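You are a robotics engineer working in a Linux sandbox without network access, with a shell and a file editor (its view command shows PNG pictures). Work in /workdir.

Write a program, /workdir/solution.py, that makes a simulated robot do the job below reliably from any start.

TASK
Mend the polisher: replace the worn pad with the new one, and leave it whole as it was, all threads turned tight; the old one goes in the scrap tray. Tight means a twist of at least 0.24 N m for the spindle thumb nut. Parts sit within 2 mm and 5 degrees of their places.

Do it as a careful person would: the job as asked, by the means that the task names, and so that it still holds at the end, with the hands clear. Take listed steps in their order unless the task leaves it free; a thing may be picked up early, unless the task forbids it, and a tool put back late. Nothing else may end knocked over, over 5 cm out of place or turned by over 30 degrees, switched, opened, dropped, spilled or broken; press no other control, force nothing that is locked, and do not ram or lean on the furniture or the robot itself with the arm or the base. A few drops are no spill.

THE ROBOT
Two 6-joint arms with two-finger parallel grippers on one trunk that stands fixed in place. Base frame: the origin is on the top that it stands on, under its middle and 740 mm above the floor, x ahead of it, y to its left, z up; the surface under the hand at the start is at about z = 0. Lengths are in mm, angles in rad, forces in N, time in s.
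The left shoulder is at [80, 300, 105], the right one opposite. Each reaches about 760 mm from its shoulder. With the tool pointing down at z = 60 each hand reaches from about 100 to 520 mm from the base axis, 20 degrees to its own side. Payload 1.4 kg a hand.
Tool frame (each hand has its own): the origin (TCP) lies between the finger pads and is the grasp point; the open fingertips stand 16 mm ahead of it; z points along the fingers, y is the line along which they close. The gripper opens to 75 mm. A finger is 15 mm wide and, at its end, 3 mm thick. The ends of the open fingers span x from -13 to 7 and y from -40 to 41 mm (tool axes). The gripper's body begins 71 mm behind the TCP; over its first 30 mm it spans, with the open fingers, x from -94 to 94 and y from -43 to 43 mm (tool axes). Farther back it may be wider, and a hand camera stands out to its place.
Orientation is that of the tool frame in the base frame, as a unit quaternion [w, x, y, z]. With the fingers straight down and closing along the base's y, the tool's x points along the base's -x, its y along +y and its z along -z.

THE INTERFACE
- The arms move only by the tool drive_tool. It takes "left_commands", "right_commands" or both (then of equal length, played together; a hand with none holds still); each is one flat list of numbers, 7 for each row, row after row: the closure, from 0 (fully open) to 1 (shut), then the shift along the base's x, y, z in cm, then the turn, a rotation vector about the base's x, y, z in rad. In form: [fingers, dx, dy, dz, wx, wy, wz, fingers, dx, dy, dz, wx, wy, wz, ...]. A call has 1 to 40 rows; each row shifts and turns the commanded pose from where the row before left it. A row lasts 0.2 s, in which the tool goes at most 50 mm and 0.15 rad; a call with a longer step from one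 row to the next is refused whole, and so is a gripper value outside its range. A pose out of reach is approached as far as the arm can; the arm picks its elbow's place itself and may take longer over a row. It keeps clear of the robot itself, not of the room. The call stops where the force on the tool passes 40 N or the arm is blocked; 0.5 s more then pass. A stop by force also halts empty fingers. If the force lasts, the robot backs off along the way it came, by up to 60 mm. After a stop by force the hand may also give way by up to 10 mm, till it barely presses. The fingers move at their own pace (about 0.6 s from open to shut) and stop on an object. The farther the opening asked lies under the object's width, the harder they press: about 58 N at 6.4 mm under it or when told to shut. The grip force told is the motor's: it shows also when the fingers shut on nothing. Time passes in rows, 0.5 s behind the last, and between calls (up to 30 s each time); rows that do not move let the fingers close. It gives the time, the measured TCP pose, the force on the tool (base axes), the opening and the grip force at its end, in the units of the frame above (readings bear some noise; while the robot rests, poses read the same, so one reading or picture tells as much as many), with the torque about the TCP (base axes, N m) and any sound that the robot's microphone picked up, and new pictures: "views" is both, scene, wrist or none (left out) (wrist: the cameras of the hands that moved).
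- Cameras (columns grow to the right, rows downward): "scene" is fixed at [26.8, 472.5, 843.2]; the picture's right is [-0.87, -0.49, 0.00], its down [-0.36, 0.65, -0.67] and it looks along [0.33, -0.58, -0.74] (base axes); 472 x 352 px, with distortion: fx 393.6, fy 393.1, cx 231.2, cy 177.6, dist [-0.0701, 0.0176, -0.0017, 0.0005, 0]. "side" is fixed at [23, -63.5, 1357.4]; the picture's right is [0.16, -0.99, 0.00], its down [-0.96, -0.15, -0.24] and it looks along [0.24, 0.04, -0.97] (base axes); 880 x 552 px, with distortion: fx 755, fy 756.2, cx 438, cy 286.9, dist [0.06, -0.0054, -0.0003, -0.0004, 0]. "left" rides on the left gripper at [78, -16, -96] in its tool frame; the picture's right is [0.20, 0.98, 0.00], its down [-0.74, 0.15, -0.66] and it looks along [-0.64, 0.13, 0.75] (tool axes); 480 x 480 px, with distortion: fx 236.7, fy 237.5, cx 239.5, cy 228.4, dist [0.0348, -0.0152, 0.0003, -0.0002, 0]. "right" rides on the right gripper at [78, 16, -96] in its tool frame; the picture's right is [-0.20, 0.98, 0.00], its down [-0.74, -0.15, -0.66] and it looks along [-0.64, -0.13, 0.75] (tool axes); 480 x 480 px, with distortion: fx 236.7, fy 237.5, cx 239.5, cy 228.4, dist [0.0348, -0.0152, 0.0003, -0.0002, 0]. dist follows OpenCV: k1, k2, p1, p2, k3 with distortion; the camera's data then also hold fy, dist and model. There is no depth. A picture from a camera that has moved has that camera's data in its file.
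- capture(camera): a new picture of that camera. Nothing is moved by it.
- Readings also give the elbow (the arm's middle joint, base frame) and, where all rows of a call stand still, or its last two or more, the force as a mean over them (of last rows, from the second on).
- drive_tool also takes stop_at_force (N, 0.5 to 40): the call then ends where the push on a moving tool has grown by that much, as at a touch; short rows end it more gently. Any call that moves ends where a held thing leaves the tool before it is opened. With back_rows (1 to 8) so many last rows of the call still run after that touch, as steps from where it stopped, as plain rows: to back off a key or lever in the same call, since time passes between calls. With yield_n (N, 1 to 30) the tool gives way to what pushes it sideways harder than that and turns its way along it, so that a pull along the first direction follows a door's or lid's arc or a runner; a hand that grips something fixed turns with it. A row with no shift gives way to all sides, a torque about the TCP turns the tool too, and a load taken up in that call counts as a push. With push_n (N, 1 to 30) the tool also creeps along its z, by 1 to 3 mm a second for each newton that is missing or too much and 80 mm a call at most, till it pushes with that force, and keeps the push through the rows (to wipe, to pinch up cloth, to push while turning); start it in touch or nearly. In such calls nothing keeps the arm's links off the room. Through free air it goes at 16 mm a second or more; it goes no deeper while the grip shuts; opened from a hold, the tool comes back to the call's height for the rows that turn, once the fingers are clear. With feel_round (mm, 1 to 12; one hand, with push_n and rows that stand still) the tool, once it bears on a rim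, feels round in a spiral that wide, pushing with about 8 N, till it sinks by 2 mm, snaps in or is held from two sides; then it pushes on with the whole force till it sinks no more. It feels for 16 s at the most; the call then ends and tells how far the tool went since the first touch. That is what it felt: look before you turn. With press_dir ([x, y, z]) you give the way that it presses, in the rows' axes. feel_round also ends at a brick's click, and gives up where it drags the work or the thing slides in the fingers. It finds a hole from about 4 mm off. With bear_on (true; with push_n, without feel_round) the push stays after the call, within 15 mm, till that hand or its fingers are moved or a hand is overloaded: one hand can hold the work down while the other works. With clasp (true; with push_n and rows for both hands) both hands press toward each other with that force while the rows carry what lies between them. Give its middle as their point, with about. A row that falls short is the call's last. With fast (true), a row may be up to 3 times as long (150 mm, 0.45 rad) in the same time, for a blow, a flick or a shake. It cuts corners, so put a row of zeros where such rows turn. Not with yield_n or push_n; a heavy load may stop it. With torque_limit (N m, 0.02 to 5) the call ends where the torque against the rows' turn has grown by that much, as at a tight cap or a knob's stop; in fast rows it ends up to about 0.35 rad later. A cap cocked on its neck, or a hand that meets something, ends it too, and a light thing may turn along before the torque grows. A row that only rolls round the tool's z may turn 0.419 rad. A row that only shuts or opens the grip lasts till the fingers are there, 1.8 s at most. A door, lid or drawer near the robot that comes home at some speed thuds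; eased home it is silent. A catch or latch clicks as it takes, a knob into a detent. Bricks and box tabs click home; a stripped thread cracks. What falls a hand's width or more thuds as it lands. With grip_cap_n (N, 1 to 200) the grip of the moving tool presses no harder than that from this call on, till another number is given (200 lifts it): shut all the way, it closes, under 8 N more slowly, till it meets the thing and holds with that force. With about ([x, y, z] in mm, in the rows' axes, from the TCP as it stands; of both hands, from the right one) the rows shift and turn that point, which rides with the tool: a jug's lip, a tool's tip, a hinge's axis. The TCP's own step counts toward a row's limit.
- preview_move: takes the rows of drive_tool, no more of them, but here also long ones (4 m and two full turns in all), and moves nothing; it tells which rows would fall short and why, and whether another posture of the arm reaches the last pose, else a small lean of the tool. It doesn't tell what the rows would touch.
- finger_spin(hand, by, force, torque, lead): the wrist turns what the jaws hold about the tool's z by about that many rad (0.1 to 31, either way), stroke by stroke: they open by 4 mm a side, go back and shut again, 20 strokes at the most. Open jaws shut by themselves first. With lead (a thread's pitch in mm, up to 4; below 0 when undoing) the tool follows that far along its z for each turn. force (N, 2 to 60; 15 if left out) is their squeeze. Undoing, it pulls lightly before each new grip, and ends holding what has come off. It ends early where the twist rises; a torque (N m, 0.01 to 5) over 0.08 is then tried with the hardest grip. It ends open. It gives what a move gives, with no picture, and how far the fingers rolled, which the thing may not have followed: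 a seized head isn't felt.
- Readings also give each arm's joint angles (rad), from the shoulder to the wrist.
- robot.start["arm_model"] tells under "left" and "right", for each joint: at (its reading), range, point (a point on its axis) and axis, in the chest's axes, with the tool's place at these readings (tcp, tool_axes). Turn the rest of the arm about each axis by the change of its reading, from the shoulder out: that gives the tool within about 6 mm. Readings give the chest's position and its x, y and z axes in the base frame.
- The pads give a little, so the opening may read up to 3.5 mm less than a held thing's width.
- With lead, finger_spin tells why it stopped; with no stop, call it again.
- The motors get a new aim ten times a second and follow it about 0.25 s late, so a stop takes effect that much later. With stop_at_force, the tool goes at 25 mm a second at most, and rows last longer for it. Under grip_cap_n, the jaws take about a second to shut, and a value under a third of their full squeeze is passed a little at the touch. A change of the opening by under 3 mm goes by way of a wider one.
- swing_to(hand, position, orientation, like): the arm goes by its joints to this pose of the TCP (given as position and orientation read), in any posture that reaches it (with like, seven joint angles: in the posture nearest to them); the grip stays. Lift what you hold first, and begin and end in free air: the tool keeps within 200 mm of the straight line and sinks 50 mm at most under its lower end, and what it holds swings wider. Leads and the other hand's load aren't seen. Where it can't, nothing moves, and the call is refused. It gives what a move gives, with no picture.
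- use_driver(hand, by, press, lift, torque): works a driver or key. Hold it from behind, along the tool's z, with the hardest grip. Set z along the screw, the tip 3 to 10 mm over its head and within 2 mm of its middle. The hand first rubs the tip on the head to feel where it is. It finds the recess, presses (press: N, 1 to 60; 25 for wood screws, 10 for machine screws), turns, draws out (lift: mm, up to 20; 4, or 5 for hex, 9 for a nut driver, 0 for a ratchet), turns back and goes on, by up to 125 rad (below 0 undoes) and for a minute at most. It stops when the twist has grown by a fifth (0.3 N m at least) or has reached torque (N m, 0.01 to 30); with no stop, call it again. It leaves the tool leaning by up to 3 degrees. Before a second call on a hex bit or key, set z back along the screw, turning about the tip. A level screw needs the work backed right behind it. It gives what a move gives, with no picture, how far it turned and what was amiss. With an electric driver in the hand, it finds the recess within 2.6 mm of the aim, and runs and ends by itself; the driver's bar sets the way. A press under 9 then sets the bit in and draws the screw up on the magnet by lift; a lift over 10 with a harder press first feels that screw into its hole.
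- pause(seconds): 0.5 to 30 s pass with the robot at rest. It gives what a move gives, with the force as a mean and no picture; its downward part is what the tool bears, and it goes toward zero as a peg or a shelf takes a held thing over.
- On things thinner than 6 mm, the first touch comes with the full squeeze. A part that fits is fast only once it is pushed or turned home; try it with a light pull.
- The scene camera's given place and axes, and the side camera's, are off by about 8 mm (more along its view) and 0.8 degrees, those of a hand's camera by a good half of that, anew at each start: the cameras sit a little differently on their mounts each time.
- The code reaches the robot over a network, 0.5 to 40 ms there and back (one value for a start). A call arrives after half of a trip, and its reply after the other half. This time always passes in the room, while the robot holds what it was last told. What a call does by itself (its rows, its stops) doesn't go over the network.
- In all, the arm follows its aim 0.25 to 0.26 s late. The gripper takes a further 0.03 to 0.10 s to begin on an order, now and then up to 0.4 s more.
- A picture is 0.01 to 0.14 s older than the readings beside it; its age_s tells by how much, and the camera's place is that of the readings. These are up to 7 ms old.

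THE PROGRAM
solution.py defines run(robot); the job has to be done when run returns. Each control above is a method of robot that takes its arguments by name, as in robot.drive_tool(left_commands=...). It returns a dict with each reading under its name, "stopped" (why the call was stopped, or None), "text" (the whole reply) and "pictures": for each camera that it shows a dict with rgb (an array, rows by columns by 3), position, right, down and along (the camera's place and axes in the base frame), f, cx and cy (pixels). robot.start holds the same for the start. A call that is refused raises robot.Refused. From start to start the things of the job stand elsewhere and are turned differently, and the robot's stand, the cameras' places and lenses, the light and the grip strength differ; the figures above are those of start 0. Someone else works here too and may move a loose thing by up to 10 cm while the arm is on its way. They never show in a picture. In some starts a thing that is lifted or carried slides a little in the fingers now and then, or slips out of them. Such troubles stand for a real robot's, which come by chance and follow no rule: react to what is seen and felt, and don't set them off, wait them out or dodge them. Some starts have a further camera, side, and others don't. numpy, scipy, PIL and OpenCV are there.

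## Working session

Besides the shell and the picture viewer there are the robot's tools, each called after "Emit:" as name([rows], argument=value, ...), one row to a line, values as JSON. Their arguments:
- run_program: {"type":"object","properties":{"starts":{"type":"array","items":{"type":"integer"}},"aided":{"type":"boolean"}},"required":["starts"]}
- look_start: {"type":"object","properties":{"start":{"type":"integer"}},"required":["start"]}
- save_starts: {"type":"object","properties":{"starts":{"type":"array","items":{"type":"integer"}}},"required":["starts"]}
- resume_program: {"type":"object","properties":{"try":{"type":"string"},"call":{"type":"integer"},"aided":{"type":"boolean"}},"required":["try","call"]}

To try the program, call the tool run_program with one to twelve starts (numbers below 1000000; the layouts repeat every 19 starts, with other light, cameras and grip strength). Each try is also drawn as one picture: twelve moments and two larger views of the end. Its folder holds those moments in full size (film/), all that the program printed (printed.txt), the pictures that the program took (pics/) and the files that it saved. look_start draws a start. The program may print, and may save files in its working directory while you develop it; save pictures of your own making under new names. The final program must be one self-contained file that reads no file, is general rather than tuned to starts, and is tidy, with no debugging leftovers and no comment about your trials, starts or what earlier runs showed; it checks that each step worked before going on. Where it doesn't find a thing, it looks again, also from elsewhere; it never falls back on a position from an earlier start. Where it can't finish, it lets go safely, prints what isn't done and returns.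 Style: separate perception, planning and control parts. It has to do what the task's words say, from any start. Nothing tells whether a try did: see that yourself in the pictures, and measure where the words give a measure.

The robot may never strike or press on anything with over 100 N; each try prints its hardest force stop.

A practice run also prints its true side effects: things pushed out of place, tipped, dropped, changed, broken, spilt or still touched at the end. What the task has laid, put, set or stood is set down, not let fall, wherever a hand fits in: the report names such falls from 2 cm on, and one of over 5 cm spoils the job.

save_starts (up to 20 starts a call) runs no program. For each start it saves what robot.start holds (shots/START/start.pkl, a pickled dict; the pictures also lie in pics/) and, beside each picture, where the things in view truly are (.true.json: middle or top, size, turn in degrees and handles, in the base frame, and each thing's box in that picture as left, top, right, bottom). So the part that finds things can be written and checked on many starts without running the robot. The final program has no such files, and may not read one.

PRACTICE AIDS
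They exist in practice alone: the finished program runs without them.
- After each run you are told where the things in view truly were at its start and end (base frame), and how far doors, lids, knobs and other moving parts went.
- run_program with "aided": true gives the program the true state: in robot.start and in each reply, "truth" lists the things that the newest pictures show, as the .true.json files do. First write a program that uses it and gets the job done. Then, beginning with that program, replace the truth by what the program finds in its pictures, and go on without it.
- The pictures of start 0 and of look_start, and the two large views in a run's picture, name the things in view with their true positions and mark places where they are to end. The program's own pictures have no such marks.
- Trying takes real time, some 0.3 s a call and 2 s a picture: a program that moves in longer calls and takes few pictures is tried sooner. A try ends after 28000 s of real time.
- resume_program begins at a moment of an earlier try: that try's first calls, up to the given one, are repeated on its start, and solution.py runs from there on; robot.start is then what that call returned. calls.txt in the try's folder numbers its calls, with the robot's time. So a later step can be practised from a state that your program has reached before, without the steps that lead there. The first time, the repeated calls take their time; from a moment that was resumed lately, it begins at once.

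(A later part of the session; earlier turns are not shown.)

View /workdir/pics/sides.png

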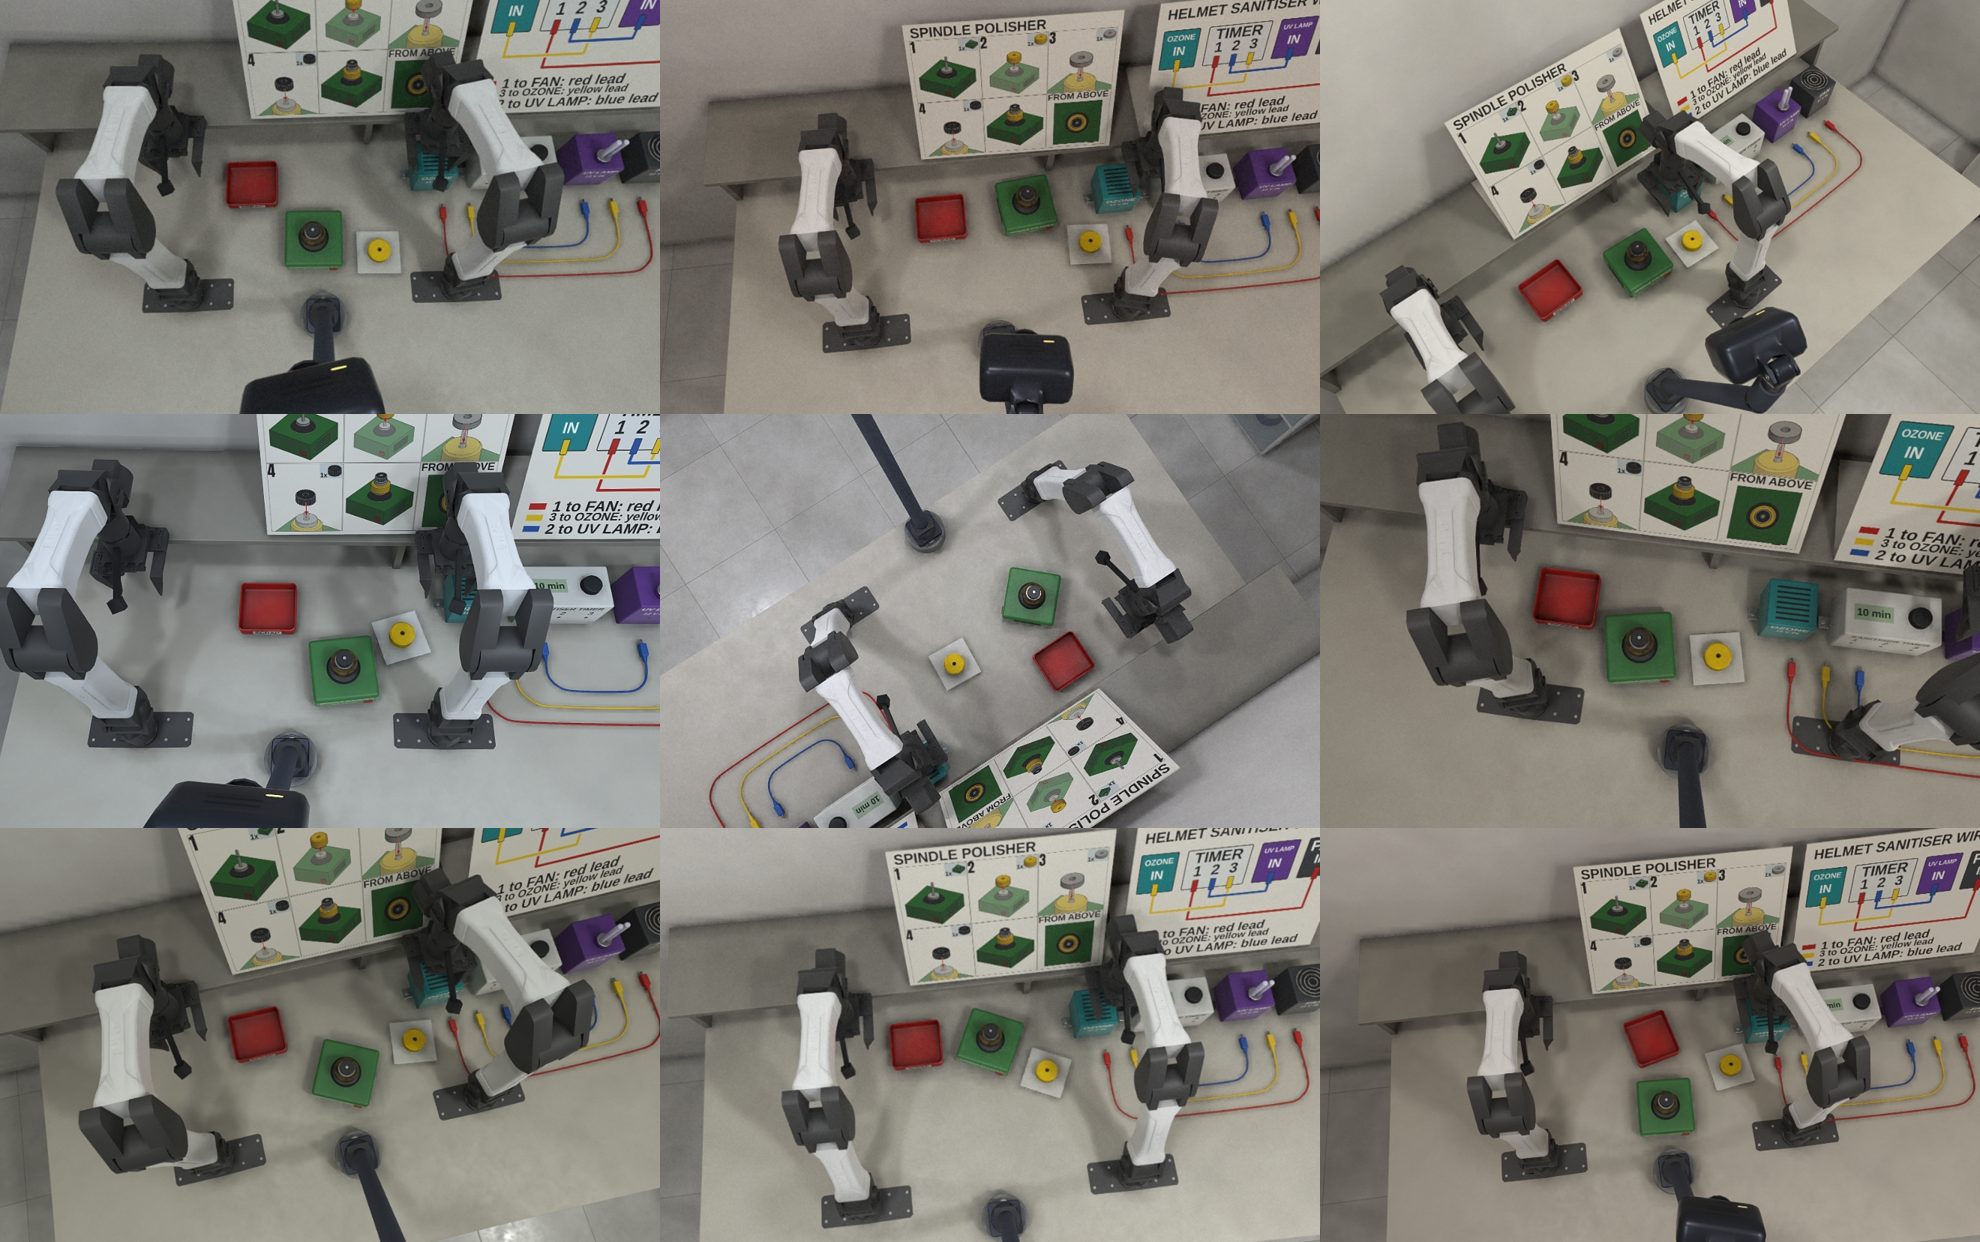

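View /workdir/pics/leaf.png

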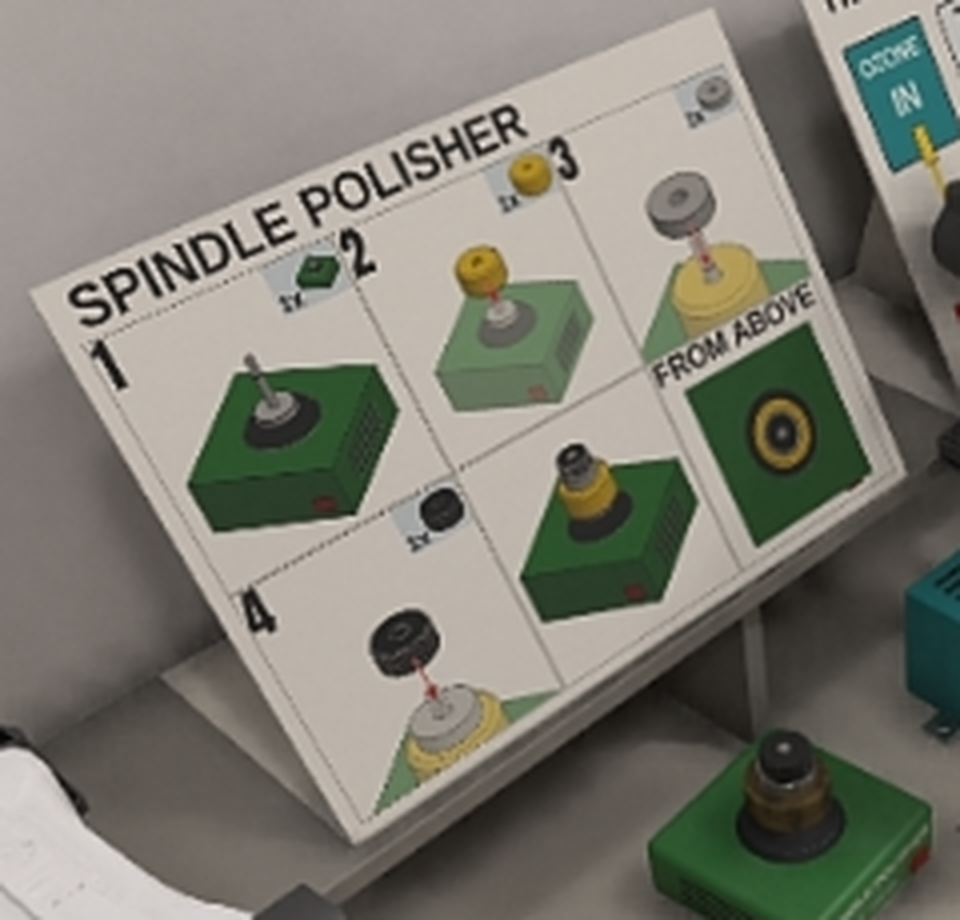

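```bash
mkdir -p /workdir/dev && cd /workdir && cat > dev/kin.py <<'EOF'
import numpy as np, pickle
from scipy.spatial.transform import Rotation as Rot
class Chain:
    def __init__(s, start, hand):
        m=start['arm_model'][hand]
        s.idx=[i for i,a in enumerate(m['axis']) if np.linalg.norm(a)>0.5]
        s.at=np.array(m['at'])[s.idx]; s.rng=np.array(m['range'])[s.idx]
        s.pt=np.array(m['point'])[s.idx]+np.array([0,0,105.])
        s.ax=np.array(m['axis'])[s.idx]; s.ax/=np.linalg.norm(s.ax,axis=1)[:,None]
        s.tcp=np.array(m['tcp'])+np.array([0,0,105.]); s.R=Rot.from_matrix(np.array(m['tool_axes']).T).as_matrix()
    def fk(s,q,full=False):
        R=np.eye(3); t=np.zeros(3); P=[];A=[]
        for i in range(6):
            P.append(R@s.pt[i]+t);A.append(R@s.ax[i])
            Ri=Rot.from_rotvec(s.ax[i]*(q[i]-s.at[i])).as_matrix()
            t=t+R@(s.pt[i]-Ri@s.pt[i]); R=R@Ri
        if full: return R@s.tcp+t,R@s.R,np.array(P),np.array(A)
        return R@s.tcp+t,R@s.R
    def ik(s,p,R,q0=None):
        q=s.at.copy() if q0 is None else q0.copy()
        for it in range(60):
            pp,RR,P,A=s.fk(q,True)
            e=np.r_[p-pp,200*Rot.from_matrix(R@RR.T).as_rotvec()]
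            if np.linalg.norm(e)<0.05: break
            J=np.vstack([np.cross(A,pp-P).T,200*A.T])
            d=J.T@np.linalg.solve(J@J.T+25*np.eye(6),e)
            q=np.clip(q+d*min(1,0.4/np.abs(d).max()),s.rng[:,0],s.rng[:,1])
        return q,np.linalg.norm(e)
DOWN=np.diag([-1.,1,-1])
def down(yaw): return Rot.from_rotvec([0,0,yaw]).as_matrix()@DOWN
EOF
cat > dev/t1.py <<'EOF'
import sys; sys.path.insert(0,'dev')
from kin import *
import json,glob
def truth(i):
    T={}
    for f in glob.glob(f'shots/{i}/pics/*.true.json'):
        for t in json.load(open(f))['things']: T[t['name']]=t
    return T
if __name__=='__main__':
  for i in range(19):
    s=pickle.load(open(f'shots/{i}/start.pkl','rb')); T=truth(i)
    o=f'{i:2d} '
    for name,z in (('spindle polisher',110),('spindle polisher',145),('new pad',25),('scrap tray',55)):
      for h in ('left','right'):
        c=Chain(s,h); p=np.array(T[name]['centre']);p[2]=z
        b=np.arctan2(p[1]-c.pt[0][1],p[0]-c.pt[0][0])
        ok=''
        for r in (-105,-70,-35,0,35,70,105):
            q,e=c.ik(p,down(b+np.radians(r)))
            ok+='#' if e<0.5 else '.'
        o+=f'{h[0]}{np.hypot(*(p-c.pt[0])[:2]):4.0f} {ok} '
      o+='| '
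    print(o, T['polisher leaflet']['centre'][0]-96-T['spindle polisher']['centre'][0])
EOF
python3 dev/t1.py
```

```text
 0 l 303 ####### r 375 ####### | l 303 ####### r 375 ##...## | l 477 ##...## r 346 ####### | l 470 ##...## r 562 ....... |  328.0
 1 l 304 ####### r 336 ####### | l 304 ####### r 336 ####### | l 439 .###### r 188 ####### | l 291 ####### r 526 ....... |  230.0
 2 l 405 ###.### r 376 ####### | l 405 #.....# r 376 ##...## | l 474 ##...## r 229 ####### | l 291 ####### r 526 ....... |  85.0
 3 l 319 ####### r 319 ####### | l 319 ####### r 319 ####### | l 480 ##...## r 235 ####### | l 291 ####### r 526 ....... |  229.0
 4 l 477 ....... r 332 ####### | l 477 ....... r 332 ####### | l 562 ....... r 167 ####### | l 318 ####### r 483 #.....# |  72.0
 5 l 391 ####### r 359 ####### | l 391 #.....# r 359 ###.### | l 571 ....... r 276 ####### | l 382 ####### r 581 ....... |  216.0
 6 l 377 ####### r 339 ####### | l 377 ##...## r 339 ####### | l 495 #.....# r 206 ####### | l 336 ####### r 552 ....... |  194.0
 7 l 500 ....... r 271 ####### | l 500 ....... r 271 ####### | l 621 ....... r 187 ####### | l 388 ####### r 472 ##...## |  160.0
 8 l 415 ##...## r 232 ####### | l 415 ....... r 232 ####### | l 558 ....... r 210 ####### | l 350 ####### r 441 ####### |  230.0
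 9 l 349 ####### r 340 ####### | l 349 ####### r 340 ####### | l 519 ....... r 295 ####### | l 382 ####### r 581 ....... |  267.0
10 l 283 ####### r 487 ....... | l 283 ####### r 487 ....... | l 495 #.....# r 316 ####### | l 447 ####### r 576 ....... |  259.0
11 l 230 ####### r 423 ##...## | l 230 ####### r 423 ....... | l 367 ####### r 284 ####### | l 209 ####### r 596 ....... |  169.0
12 l 356 ####### r 303 ####### | l 356 ###.### r 303 ####### | l 509 #.....# r 308 ####### | l 530 ....... r 489 #.....# |  353.0
13 l 365 ####### r 430 #.....# | l 365 ##...## r 430 ....... | l 413 ####### r 280 ####### | l 318 ####### r 594 ....... |  134.0
14 l 337 ####### r 307 ####### | l 337 ####### r 307 ####### | l 513 #.....# r 191 ####### | l 291 ####### r 526 ....... |  227.0
15 l 382 ####### r 318 ####### | l 382 ##...## r 318 ####### | l 511 #.....# r 196 ####### | l 318 ####### r 483 #.....# |  160.0
16 l 463 ....... r 442 #.....# | l 463 ....... r 442 ....... | l 508 #.....# r 300 ####### | l 382 ####### r 581 ....... |  103.0
17 l 355 ####### r 360 ####### | l 355 ####### r 360 ###.### | l 518 ....... r 218 ####### | l 382 ####### r 581 ....... |  248.0
18 l 311 ####### r 315 ####### | l 311 ####### r 315 ####### | l 502 #.....# r 219 ####### | l 392 ####### r 413 ####### |  246.0
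```

```bash
cd /workdir && cat > dev/lib0.py <<'EOF'
import numpy as np, pickle, time
from scipy.spatial.transform import Rotation as Rot
DOWN=np.diag([-1.,1,-1])
def rv(v): return Rot.from_rotvec(v).as_matrix()
def down(yaw,tilt=0): return rv([0,0,yaw])@rv([0,-tilt,0])@DOWN
def quat(q): return Rot.from_quat([q[1],q[2],q[3],q[0]]).as_matrix()
LOG=[]
class Hand:
    def __init__(s,robot,name):
        s.r=robot;s.n=name;s.last=robot.start;s.c=0.
    def note(s,tag,o):
        s.last=o
        LOG.append((tag,s.n,{k:v for k,v in o.items() if k!='arm_model'}))
        print(f"{tag} t={o['time_s']} p={o[s.n+'_position']} tilt={np.round(np.degrees(s.R[:,2][:2]),2)} F={o[s.n+'_ft_force']} M={o[s.n+'_moment']} w={o[s.n+'_width']} g={o[s.n+'_gripper_force']} q={o[s.n+'_joint angles']} stop={o['stopped']}")
        return o
    @property
    def p(s): return np.array(s.last[s.n+'_position'])
    @property
    def R(s): return quat(s.last[s.n+'_orientation'])
    def rel(s,d,w=(0,0,0),step=35,n=None,hold=0,tag='rel',**k):
        d=np.array(d,float);w=np.array(w,float)
        n=n or int(max(1,np.ceil(np.linalg.norm(d)/step),np.ceil(np.linalg.norm(w)/0.14)))
        rows=[s.c,*(d/10/n),*(w/n)]*n+[s.c,0,0,0,0,0,0]*hold
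        return s.note(tag,s.r.drive_tool(**{s.n+'_commands':[float(x) for x in rows]},**k))
    def to(s,p,R,**k):
        return s.rel(np.array(p)-s.p,Rot.from_matrix(R@s.R.T).as_rotvec(),**k)
    def snap(s,tag='snap',cam=None):
        o=s.r.capture(camera=cam or s.n)
        LOG.append((tag,s.n,{**s.last,**o}))
        return o
def save(): pickle.dump(LOG,open('log.pkl','wb'))
def true(o,name):
    return [t for t in o['truth'] if t['name']==name][0]
EOF
cat > dev/e1.py <<'EOF'
def run(robot):
    h=Hand(robot,'right')
    print(robot.start.keys()); print([a for a in dir(robot) if not a.startswith('_')])
    c=np.array(true(robot.start,'spindle polisher')['centre']); 
    b=np.arctan2(c[1]+300,c[0]-60)
    h.rel([0,0,0],n=2); h.rel([0,0,0],n=2)
    h.rel([-30,0,60])
    h.to([c[0],c[1],175],down(b))
    print(h.last['text'])
    o=h.snap(); print(o.keys(), o.get('text'))
    for k in range(3):
        h.to([c[0],c[1],150],down(b)); 
    h.snap(); h.snap(cam='side'); h.snap(cam='scene')
    for r in (0.5,1.0,1.5,1.0,0.5,0,-0.5,-1.0,-1.5,-1.0,-0.5,0):
        h.to([c[0],c[1],150],down(b+r),hold=2); h.snap()
    for t in (0.25,0.5,0):
        h.to([c[0],c[1],150],down(b,t),hold=2); h.snap();  h.snap(cam='side')
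    for cl in (0.3,0.55,1,0):
        h.c=cl; h.rel([0,0,0],n=3); h.snap()
    save()
EOF
cat dev/lib0.py dev/e1.py > solution.py
```

```text
(no output)
```

Emit:
run_program(starts=[1], aided=true)

```text
start 1: the program ran to its end; ended at 40 s after 52 calls; force stops 0; side effects: none; picture: runs/002_start1/film.png
truly, at the start (base frame, mm): spindle polisher middle [171.0, 17.0, 58.0], turned -91.0 degrees; new pad middle [143.0, -131.0, 21.0], turned -91.0 degrees; clamp flange middle [171.0, 17.0, 97.0], turned -91.0 degrees; spindle thumb nut middle [171.0, 17.0, 109.0], turned -91.0 degrees; worn pad middle [171.0, 17.0, 81.0], turned -91.0 degrees; scrap top [315.0, 160.0, 4.0], turned -90.0 degrees; red plug middle [230.0, -290.0, 7.0], turned 90.0 degrees; yellow plug middle [230.0, -355.0, 7.0], turned 90.0 degrees; scrap tray middle [315.0, 160.0, 15.0], turned -90.0 degrees; blue plug middle [230.0, -420.0, 7.0], turned 90.0 degrees; pad board middle [143.0, -131.0, 4.0], turned -91.0 degrees; polisher leaflet middle [497.0, -72.0, 303.0], turned -90.0 degrees; wiring chart middle [491.0, -520.0, 303.0], turned -90.0 degrees
truly, at the end (base frame, mm): spindle polisher middle [171.0, 17.0, 58.0], turned -91.0 degrees; new pad middle [143.0, -131.0, 21.0], turned -91.0 degrees; clamp flange middle [171.0, 17.0, 97.0], turned -91.0 degrees; spindle thumb nut middle [171.0, 17.0, 109.0], turned -91.0 degrees; worn pad middle [171.0, 17.0, 81.0], turned -91.0 degrees; scrap top [315.0, 160.0, 4.0], turned -90.0 degrees; scrap tray middle [315.0, 160.0, 15.0], turned -90.0 degrees; pad board middle [143.0, -131.0, 4.0], turned -91.0 degrees; red plug middle [230.0, -290.0, 7.0], turned 90.0 degrees; polisher leaflet middle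 [497.0, -72.0, 303.0], turned -90.0 degrees; yellow plug middle [230.0, -355.0, 7.0], turned 90.0 degrees
stop=None
rel t=16.7 p=[171.0, 16.6, 150.2] tilt=[-0.01  0.16] F=[0.0, 0.9, 0.1] M=[-0.01, -0.02, 0.02] w=75.0 g=0.0 q=[1.292, 0.412, 0.0, 1.225, 1.503, 1.571, -0.445] stop=None
rel t=18.5 p=[170.7, 16.9, 151.2] tilt=[-0.03 -0.16] F=[-0.1, -0.2, -0.3] M=[0.01, 0.02, -0.01] w=75.0 g=0.1 q=[1.234, 0.44, 0.0, 1.18, 1.522, 1.571, 0.003] stop=None
rel t=20.3 p=[171.4, 17.0, 147.3] tilt=[-0.17 -0.19] F=[0.2, -1.6, -0.7] M=[0.03, 0.02, -0.02] w=75.0 g=0.1 q=[1.176, 0.421, 0.0, 1.227, 1.499, 1.569, 0.442] stop=None
rel t=22.1 p=[171.1, 17.2, 150.6] tilt=[0. 0.] F=[0.6, 1.7, 0.2] M=[-0.02, 0.03, 0.02] w=75.0 g=0.0 q=[1.131, 0.358, 0.0, 1.299, 1.485, 1.571, 0.895] stop=None
rel t=23.9 p=[170.3, 17.4, 149.8] tilt=[ 0.2  -0.26] F=[0.5, 0.6, 0.7] M=[-0.01, 0.01, 0.02] w=75.0 g=0.1 q=[1.11, 0.279, 0.0, 1.408, 1.459, 1.574, 1.37] stop=None
rel t=25.6 p=[173.4, 16.8, 151.4] tilt=[-0.04  0.34] F=[0.0, 0.2, -0.5] M=[0.0, -0.03, 0.04] w=75.0 g=0.1 q=[1.124, 0.354, 0.0, 1.302, 1.482, 1.567, 0.904] stop=None
rel t=27.4 p=[170.6, 16.3, 149.7] tilt=[0.11 0.04] F=[-0.9, -1.9, -0.6] M=[-0.03, -0.01, 0.01] w=75.0 g=0.0 q=[1.178, 0.41, 0.0, 1.23, 1.499, 1.571, 0.447] stop=None
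rel t=29.2 p=[170.7, 17.0, 150.8] tilt=[-0.03 -0.16] F=[0.5, -2.0, -0.1] M=[0.01, -0.02, 0.01] w=75.0 g=0.1 q=[1.236, 0.44, 0.0, 1.183, 1.52, 1.571, -0.002] stop=None
rel t=30.6 p=[171.0, 17.6, 148.8] tilt=[ 4.51 13.27] F=[1.2, 1.3, 1.1] M=[-0.01, -0.01, 0.0] w=75.0 g=0.1 q=[1.234, 0.19, 0.0, 1.51, 1.196, 1.569, -0.003] stop=None
rel t=32.1 p=[171.9, 17.6, 150.2] tilt=[ 9.16 25.85] F=[0.6, 0.7, 0.3] M=[0.0, -0.02, 0.02] w=75.0 g=0.1 q=[1.234, -0.044, 0.0, 1.801, 0.887, 1.574, -0.002] stop=None
rel t=33.9 p=[170.6, 14.7, 152.1] tilt=[-0.01  0.41] F=[-0.6, -2.8, -0.6] M=[0.0, -0.03, 0.0] w=75.0 g=0.0 q=[1.232, 0.422, 0.0, 1.203, 1.511, 1.569, -0.002] stop=None
rel t=35.4 p=[170.3, 15.0, 151.4] tilt=[-0.01  0.41] F=[0.7, 0.6, 0.5] M=[-0.03, 0.04, 0.0] w=53.0 g=0.0 q=[1.234, 0.421, 0.0, 1.206, 1.508, 1.569, -0.003] stop=None
rel t=36.8 p=[170.0, 14.7, 150.8] tilt=[0.05 0.32] F=[-0.5, -3.5, -1.6] M=[0.01, 0.02, 0.01] w=34.0 g=0.1 q=[1.234, 0.422, 0.0, 1.208, 1.506, 1.569, -0.002] stop=None
rel t=38.3 p=[170.5, 14.7, 150.8] tilt=[0.05 0.32] F=[-0.1, -0.5, -1.0] M=[-0.02, -0.02, 0.02] w=0.0 g=38.8 q=[1.232, 0.422, 0.0, 1.208, 1.506, 1.569, -0.003] stop=None
rel t=39.9 p=[170.6, 15.2, 151.3] tilt=[0.12 0.23] F=[0.0, -0.3, 0.7] M=[0.0, 0.03, -0.01] w=75.0 g=0.0 q=[1.234, 0.426, 0.0, 1.201, 1.511, 1.573, 0.0] stop=None
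```

```bash
cd /workdir; ls runs runs/002_start1 runs/002_start1/pics | head -80; head -c 4500 runs/002_start1/printed.txt
```

```text
runs:
002_start1

runs/002_start1:
calls.txt
film
film.png
log.pkl
pics
printed.txt
solution.py

runs/002_start1/pics:
000_left.json
000_left.png
000_right.json
000_right.png
000_scene.json
000_scene.png
000_side.json
000_side.png
005_right.json
005_right.png
010_right.json
010_right.png
011_side.json
011_side.png
012_scene.json
012_scene.png
014_right.json
014_right.png
016_right.json
016_right.png
019_right.json
019_right.png
021_right.json
021_right.png
023_right.json
023_right.png
026_right.json
026_right.png
028_right.json
028_right.png
030_right.json
030_right.png
033_right.json
033_right.png
035_right.json
035_right.png
037_right.json
037_right.png
040_right.json
040_right.png
042_right.json
042_right.png
043_side.json
043_side.png
045_right.json
045_right.png
046_side.json
046_side.png
048_right.json
048_right.png
049_side.json
049_side.png
052_right.json
052_right.png
054_right.json
054_right.png
056_right.json
056_right.png
058_right.json
058_right.png
dict_keys(['stopped', 'text', 'time_s', 'left_position', 'left_orientation', 'left_ft_force', 'left_moment', 'left_width', 'left_gripper_force', 'left_joint angles', 'left_elbow', 'right_position', 'right_orientation', 'right_ft_force', 'right_moment', 'right_width', 'right_gripper_force', 'right_joint angles', 'right_elbow', 'chest position', 'chest axes', 'truth', 'pictures', 'arm_model'])
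['Refused', 'start']
rel t=1.0 p=[298.7, -243.1, 125.2] tilt=[-1.37  0.  ] F=[-0.2, 0.3, -0.9] M=[-0.02, 0.01, -0.01] w=75.0 g=0.0 q=[0.195, 0.082, 0.0, 1.744, 1.34, 1.567, 0.197] stop=None
rel t=1.9 p=[298.7, -243.1, 125.2] tilt=[-1.37  0.  ] F=[0.2, -0.6, 1.4] M=[0.01, 0.0, 0.03] w=75.0 g=0.0 q=[0.197, 0.082, 0.0, 1.744, 1.34, 1.567, 0.197] stop=None
rel t=2.9 p=[272.1, -242.5, 173.2] tilt=[-1.6  -0.11] F=[-2.4, -1.5, -1.5] M=[0.03, 0.0, 0.0] w=75.0 g=0.1 q=[0.218, 0.003, 0.0, 1.637, 1.531, 1.566, 0.22] stop=None
rel t=4.9 p=[199.4, -51.1, 173.4] tilt=[-0.25  0.51] F=[1.6, 2.2, 1.8] M=[-0.08, -0.01, -0.05] w=75.0 g=0.1 q=[1.037, 0.23, 0.0, 1.374, 1.531, 1.562, 0.127] stop=None
time_s: 4.9
left_position: [307.0, 297.6, 125.4]
left_orientation: [0.0, 0.0, 1.0, 0.0]
left_ft_force: [1.1, -0.4, -0.6]
left_moment: [-0.04, 0.03, 0.03]
left_width: 75.0
left_gripper_force: 0.1
left_joint angles: [0.009, 0.072, 0.0, 1.751, 1.321, 1.571, 0.009]
left_elbow: [99.0, 299.8, 368.1]
right_position: [199.4, -51.1, 173.4]
right_orientation: [0.0, -0.439, 0.898, 0.005]
right_ft_force: [1.6, 2.2, 1.8]
right_moment: [-0.08, -0.01, -0.05]
right_width: 75.0
right_gripper_force: 0.1
right_joint angles: [1.037, 0.23, 0.0, 1.374, 1.531, 1.562, 0.127]
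right_elbow: [101.1, -230.9, 362.1]
right hand out of reach, approached as far as the arm can: row 7 (row 7: joint 4 at its end (1 is at the shoulder); short by 11.0 mm and 0.052 rad)
right joints allow a turn about the tool's z of: [1.92, -2.269]
chest position: [0.1, 0.1, 104.9]
chest axes: [[1.0, 0.0, 0.0], [0.0, 1.0, 0.0], [0.0, 0.0, 1.0]]
dict_keys(['stopped', 'text', 'taken', 'truth', 'pictures']) taken
rel t=6.1 p=[168.4, 17.3, 150.9] tilt=[-0.05 -0.32] F=[-0.5, -4.8, -1.2] M=[-0.01, 0.0, 0.02] w=75.0 g=0.0 q=[1.241, 0.442, 0.0, 1.18, 1.525, 1.571, 0.005] stop=None
rel t=6.9 p=[170.7, 17.7, 150.1] tilt=[ 0.16 -0.03] F=[-0.1, 0.9, 0.1] M=[-0.01, 0.0, -0.01] w=75.0 g=0.0 q=[1.237, 0.442, 0.0, 1.183, 1.517, 1.574, 0.003] stop=None
rel t=7.6 p=[172.0, 17.2, 147.6] tilt=[-0.09 -0.07] F=[0.4, 1.6, 1.7] M=[-0.04, 0.0, -0.05] w=75.0 g=0.0 q=[1.232, 0.44, 0.0, 1.196, 1.508, 1.569, -0.009] stop=None
rel t=9.5 p=[172.8, 15.9, 152.0] tilt=[-0.01  0.16] F=[-0.2, -2.7, -1.9] M=[0.04, -0.03, -0.04] w=75.0 g=0.1 q=[1.285, 0.414, 0.0, 1.216, 1.51, 1.571, -0.445] stop=None
rel t=11.3 p=[170.6, 16.4, 149.6] tilt=[-0.2  -0.41] F=[0.5, 1.0, -0.1] M=[0.0, 0.02, -0.01] w=75.0 g=0.0 q=[1.337, 0.361, 0.0, 1.299, 1.489, 1.569, -0.895] stop=None
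rel t=13.1 p=[170.9, 16.5, 149.4] tilt=[-0.31  0.18] F=[0.9, 2.1, 0.4] M=[-0.05, -0.05, -0.01] w=75.0 g=0.0 q=[1.36, 0.271, 0.0, 1.419, 1.45, 1.564, -1.374] stop=None
rel t=14.9 p=[169.6, 18.5, 150.8] tilt=[0.3  0.36] F=[0.7, -0.2, 0.8] M=[0.0, -0.02, 0.02] w=75.0 g=0.0 q=[1.344, 0.353, 0.0, 1.306, 1.475, 1.574, -0.901] stop=None
rel t=16.7 p=[171.0, 16.6, 150.2] tilt=[-0.01  0.16] F=[0.0, 0.9, 0.1] M=[-0.01, -0.02, 0.02] w=75.0 g=0.0 q=[1.292, 0.412, 0.0, 1.225, 1.503, 1.571, -0.445] stop=None
rel t=18.5 p=[170.7, 16.9, 151.2] tilt=[-0.03 -0.16] F=[-0.1, -0.2, -0.3] M=[0.01, 0.02, -0.01] w=75.0 g=0.1 q=[1.234, 0.44, 0.0, 1.18, 1.522, 1.571, 0.003] stop=None
rel t=20.3 p=[171.4, 17.0, 147.3] tilt=[-0.17 -0.19] F=[0.2, -1.6, -0.7] M=[0.03, 0.02, -0.02] w=75.0 g=0.1 q=[1.176, 0.421, 0.0, 1.227, 1.499, 1.569, 0.442] stop=None
rel t=22.1 p=[171.1, 17.2, 150.6] tilt=[0. 0.] F=[0.6, 1.7, 0.2] M=[-0.02, 0.03, 0.02] w=75.0 g=0.0 q=[1.131, 0.358, 0.0, 1.299, 1.485, 1.571, 0.895] stop=None
rel t=23.9 p=[170.3, 17.4, 149.8] tilt=[ 0.2  -0.26] F=[0.5, 0.6, 0.7] M=[-0.01, 0.01, 0.02] w=75.0 g=0.1 q=[1.11, 0.279, 0.0, 1.408, 1.459, 1.574, 1.37] stop=None
rel t=25.6 p=[173.4, 16.8, 151.4] tilt=[-0.04  0.34] F=[0.0, 0.2, -0.5] M=[0.0, -0.03, 0.04] w=75.0 g=0.1 q=[1.124, 0.354, 0.0, 1.302, 1.482, 1.567, 0.904] stop=None
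rel t=27.4 p=[170.6, 16.3, 149.7] tilt=[0.11 0.04] F=[-0.9, -1.9, -0.6] M=[-0.03, -0.01, 0.01] w=75.0 g=0.0 q=[1.178, 0.41, 0.0, 1.23, 1.499, 1.571, 0.447] stop=None
rel t=29.2 p=[170.7, 17.0, 150.8] tilt=[-0.03 -0.16] F=[0.5, -2.0, -0.1] M=[0.01, -0.02, 0.01] w=75.0 g=0.1 q=[1.236, 0.44
```

View /workdir/runs/002_start1/film.png

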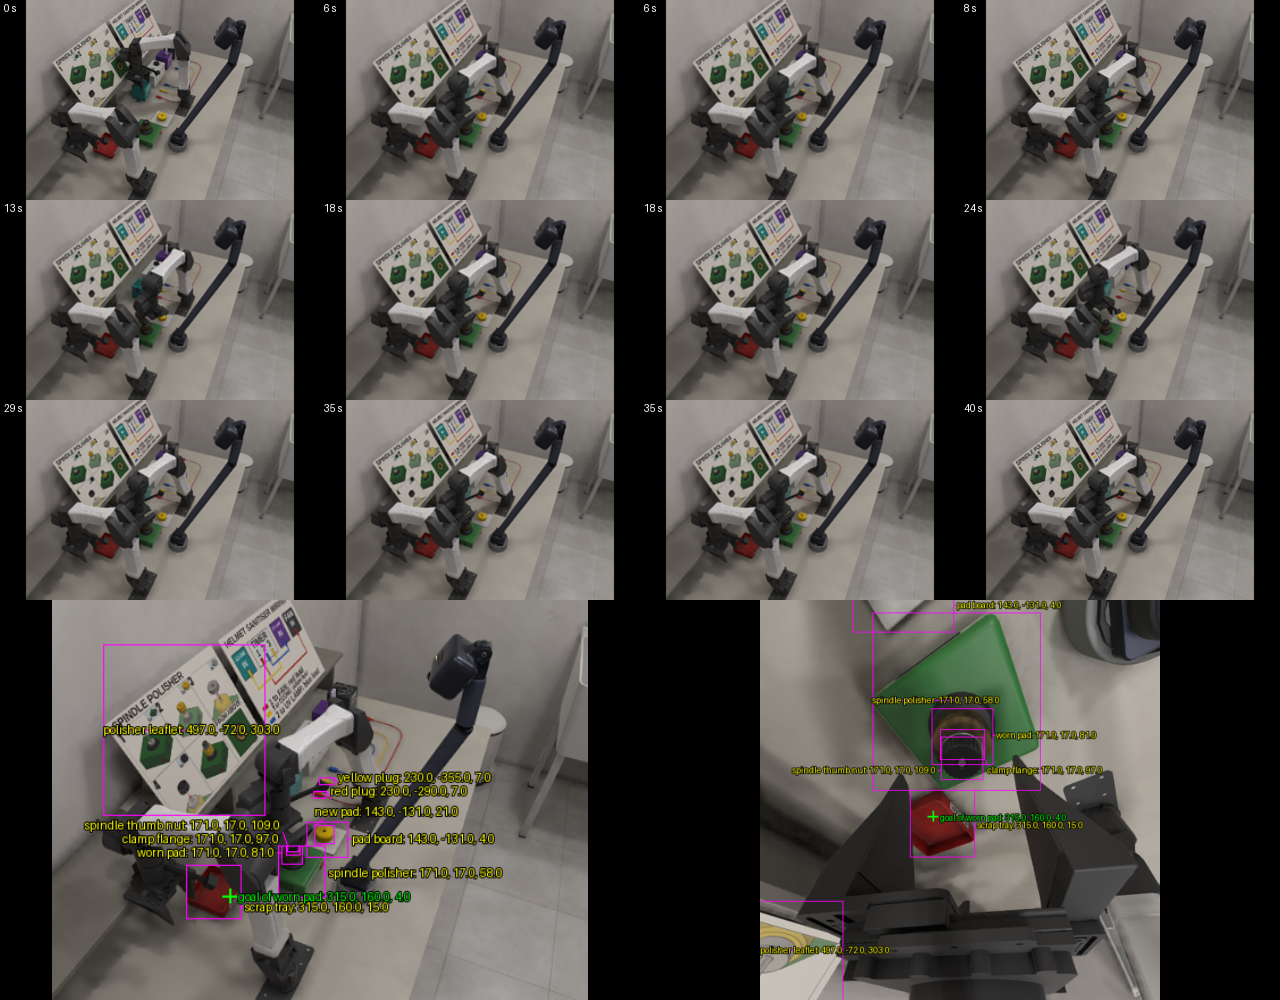

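```bash
cd /workdir; cat > dev/mont.py <<'EOF'
import sys
from PIL import Image, ImageDraw
def mont(files,out,cols=4,crop=None,scale=1,labels=True):
    ims=[]
    for f in files:
        im=Image.open(f).convert('RGB') if isinstance(f,str) else Image.fromarray(f)
        if crop: im=im.crop(crop)
        if scale!=1: im=im.resize((int(im.width*scale),int(im.height*scale)),Image.BICUBIC)
        if labels and isinstance(f,str): ImageDraw.Draw(im).text((2,2),'/'.join(f.split('/')[-3::2]),fill=(255,0,255))
        ims.append(im)
    w=max(i.width for i in ims);h=max(i.height for i in ims)
    W=Image.new('RGB',(min(cols,len(ims))*w,-(-len(ims)//cols)*h))
    for j,im in enumerate(ims): W.paste(im,((j%cols)*w,(j//cols)*h))
    W.save(out)
EOF
python3 -c "
import sys; sys.path.insert(0,'dev')
from mont import *
d='runs/002_start1/pics/'
mont([d+f'{i:03d}_right.png' for i in (10,19,33,45,54,56)],'pics/m.png',3,scale=1.25)
mont([d+f'{i:03d}_right.png' for i in (10,)],'pics/m2.png',3,crop=(120,0,360,240),scale=4)
"; cat runs/002_start1/calls.txt | cut -c1-200 | head -8
```

```text
1 1.0 s drive_tool
2 1.9 s drive_tool
3 2.9 s drive_tool
4 4.9 s drive_tool
5 5.0 s capture
6 6.1 s drive_tool
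7 6.9 s drive_tool
8 7.6 s drive_tool
```

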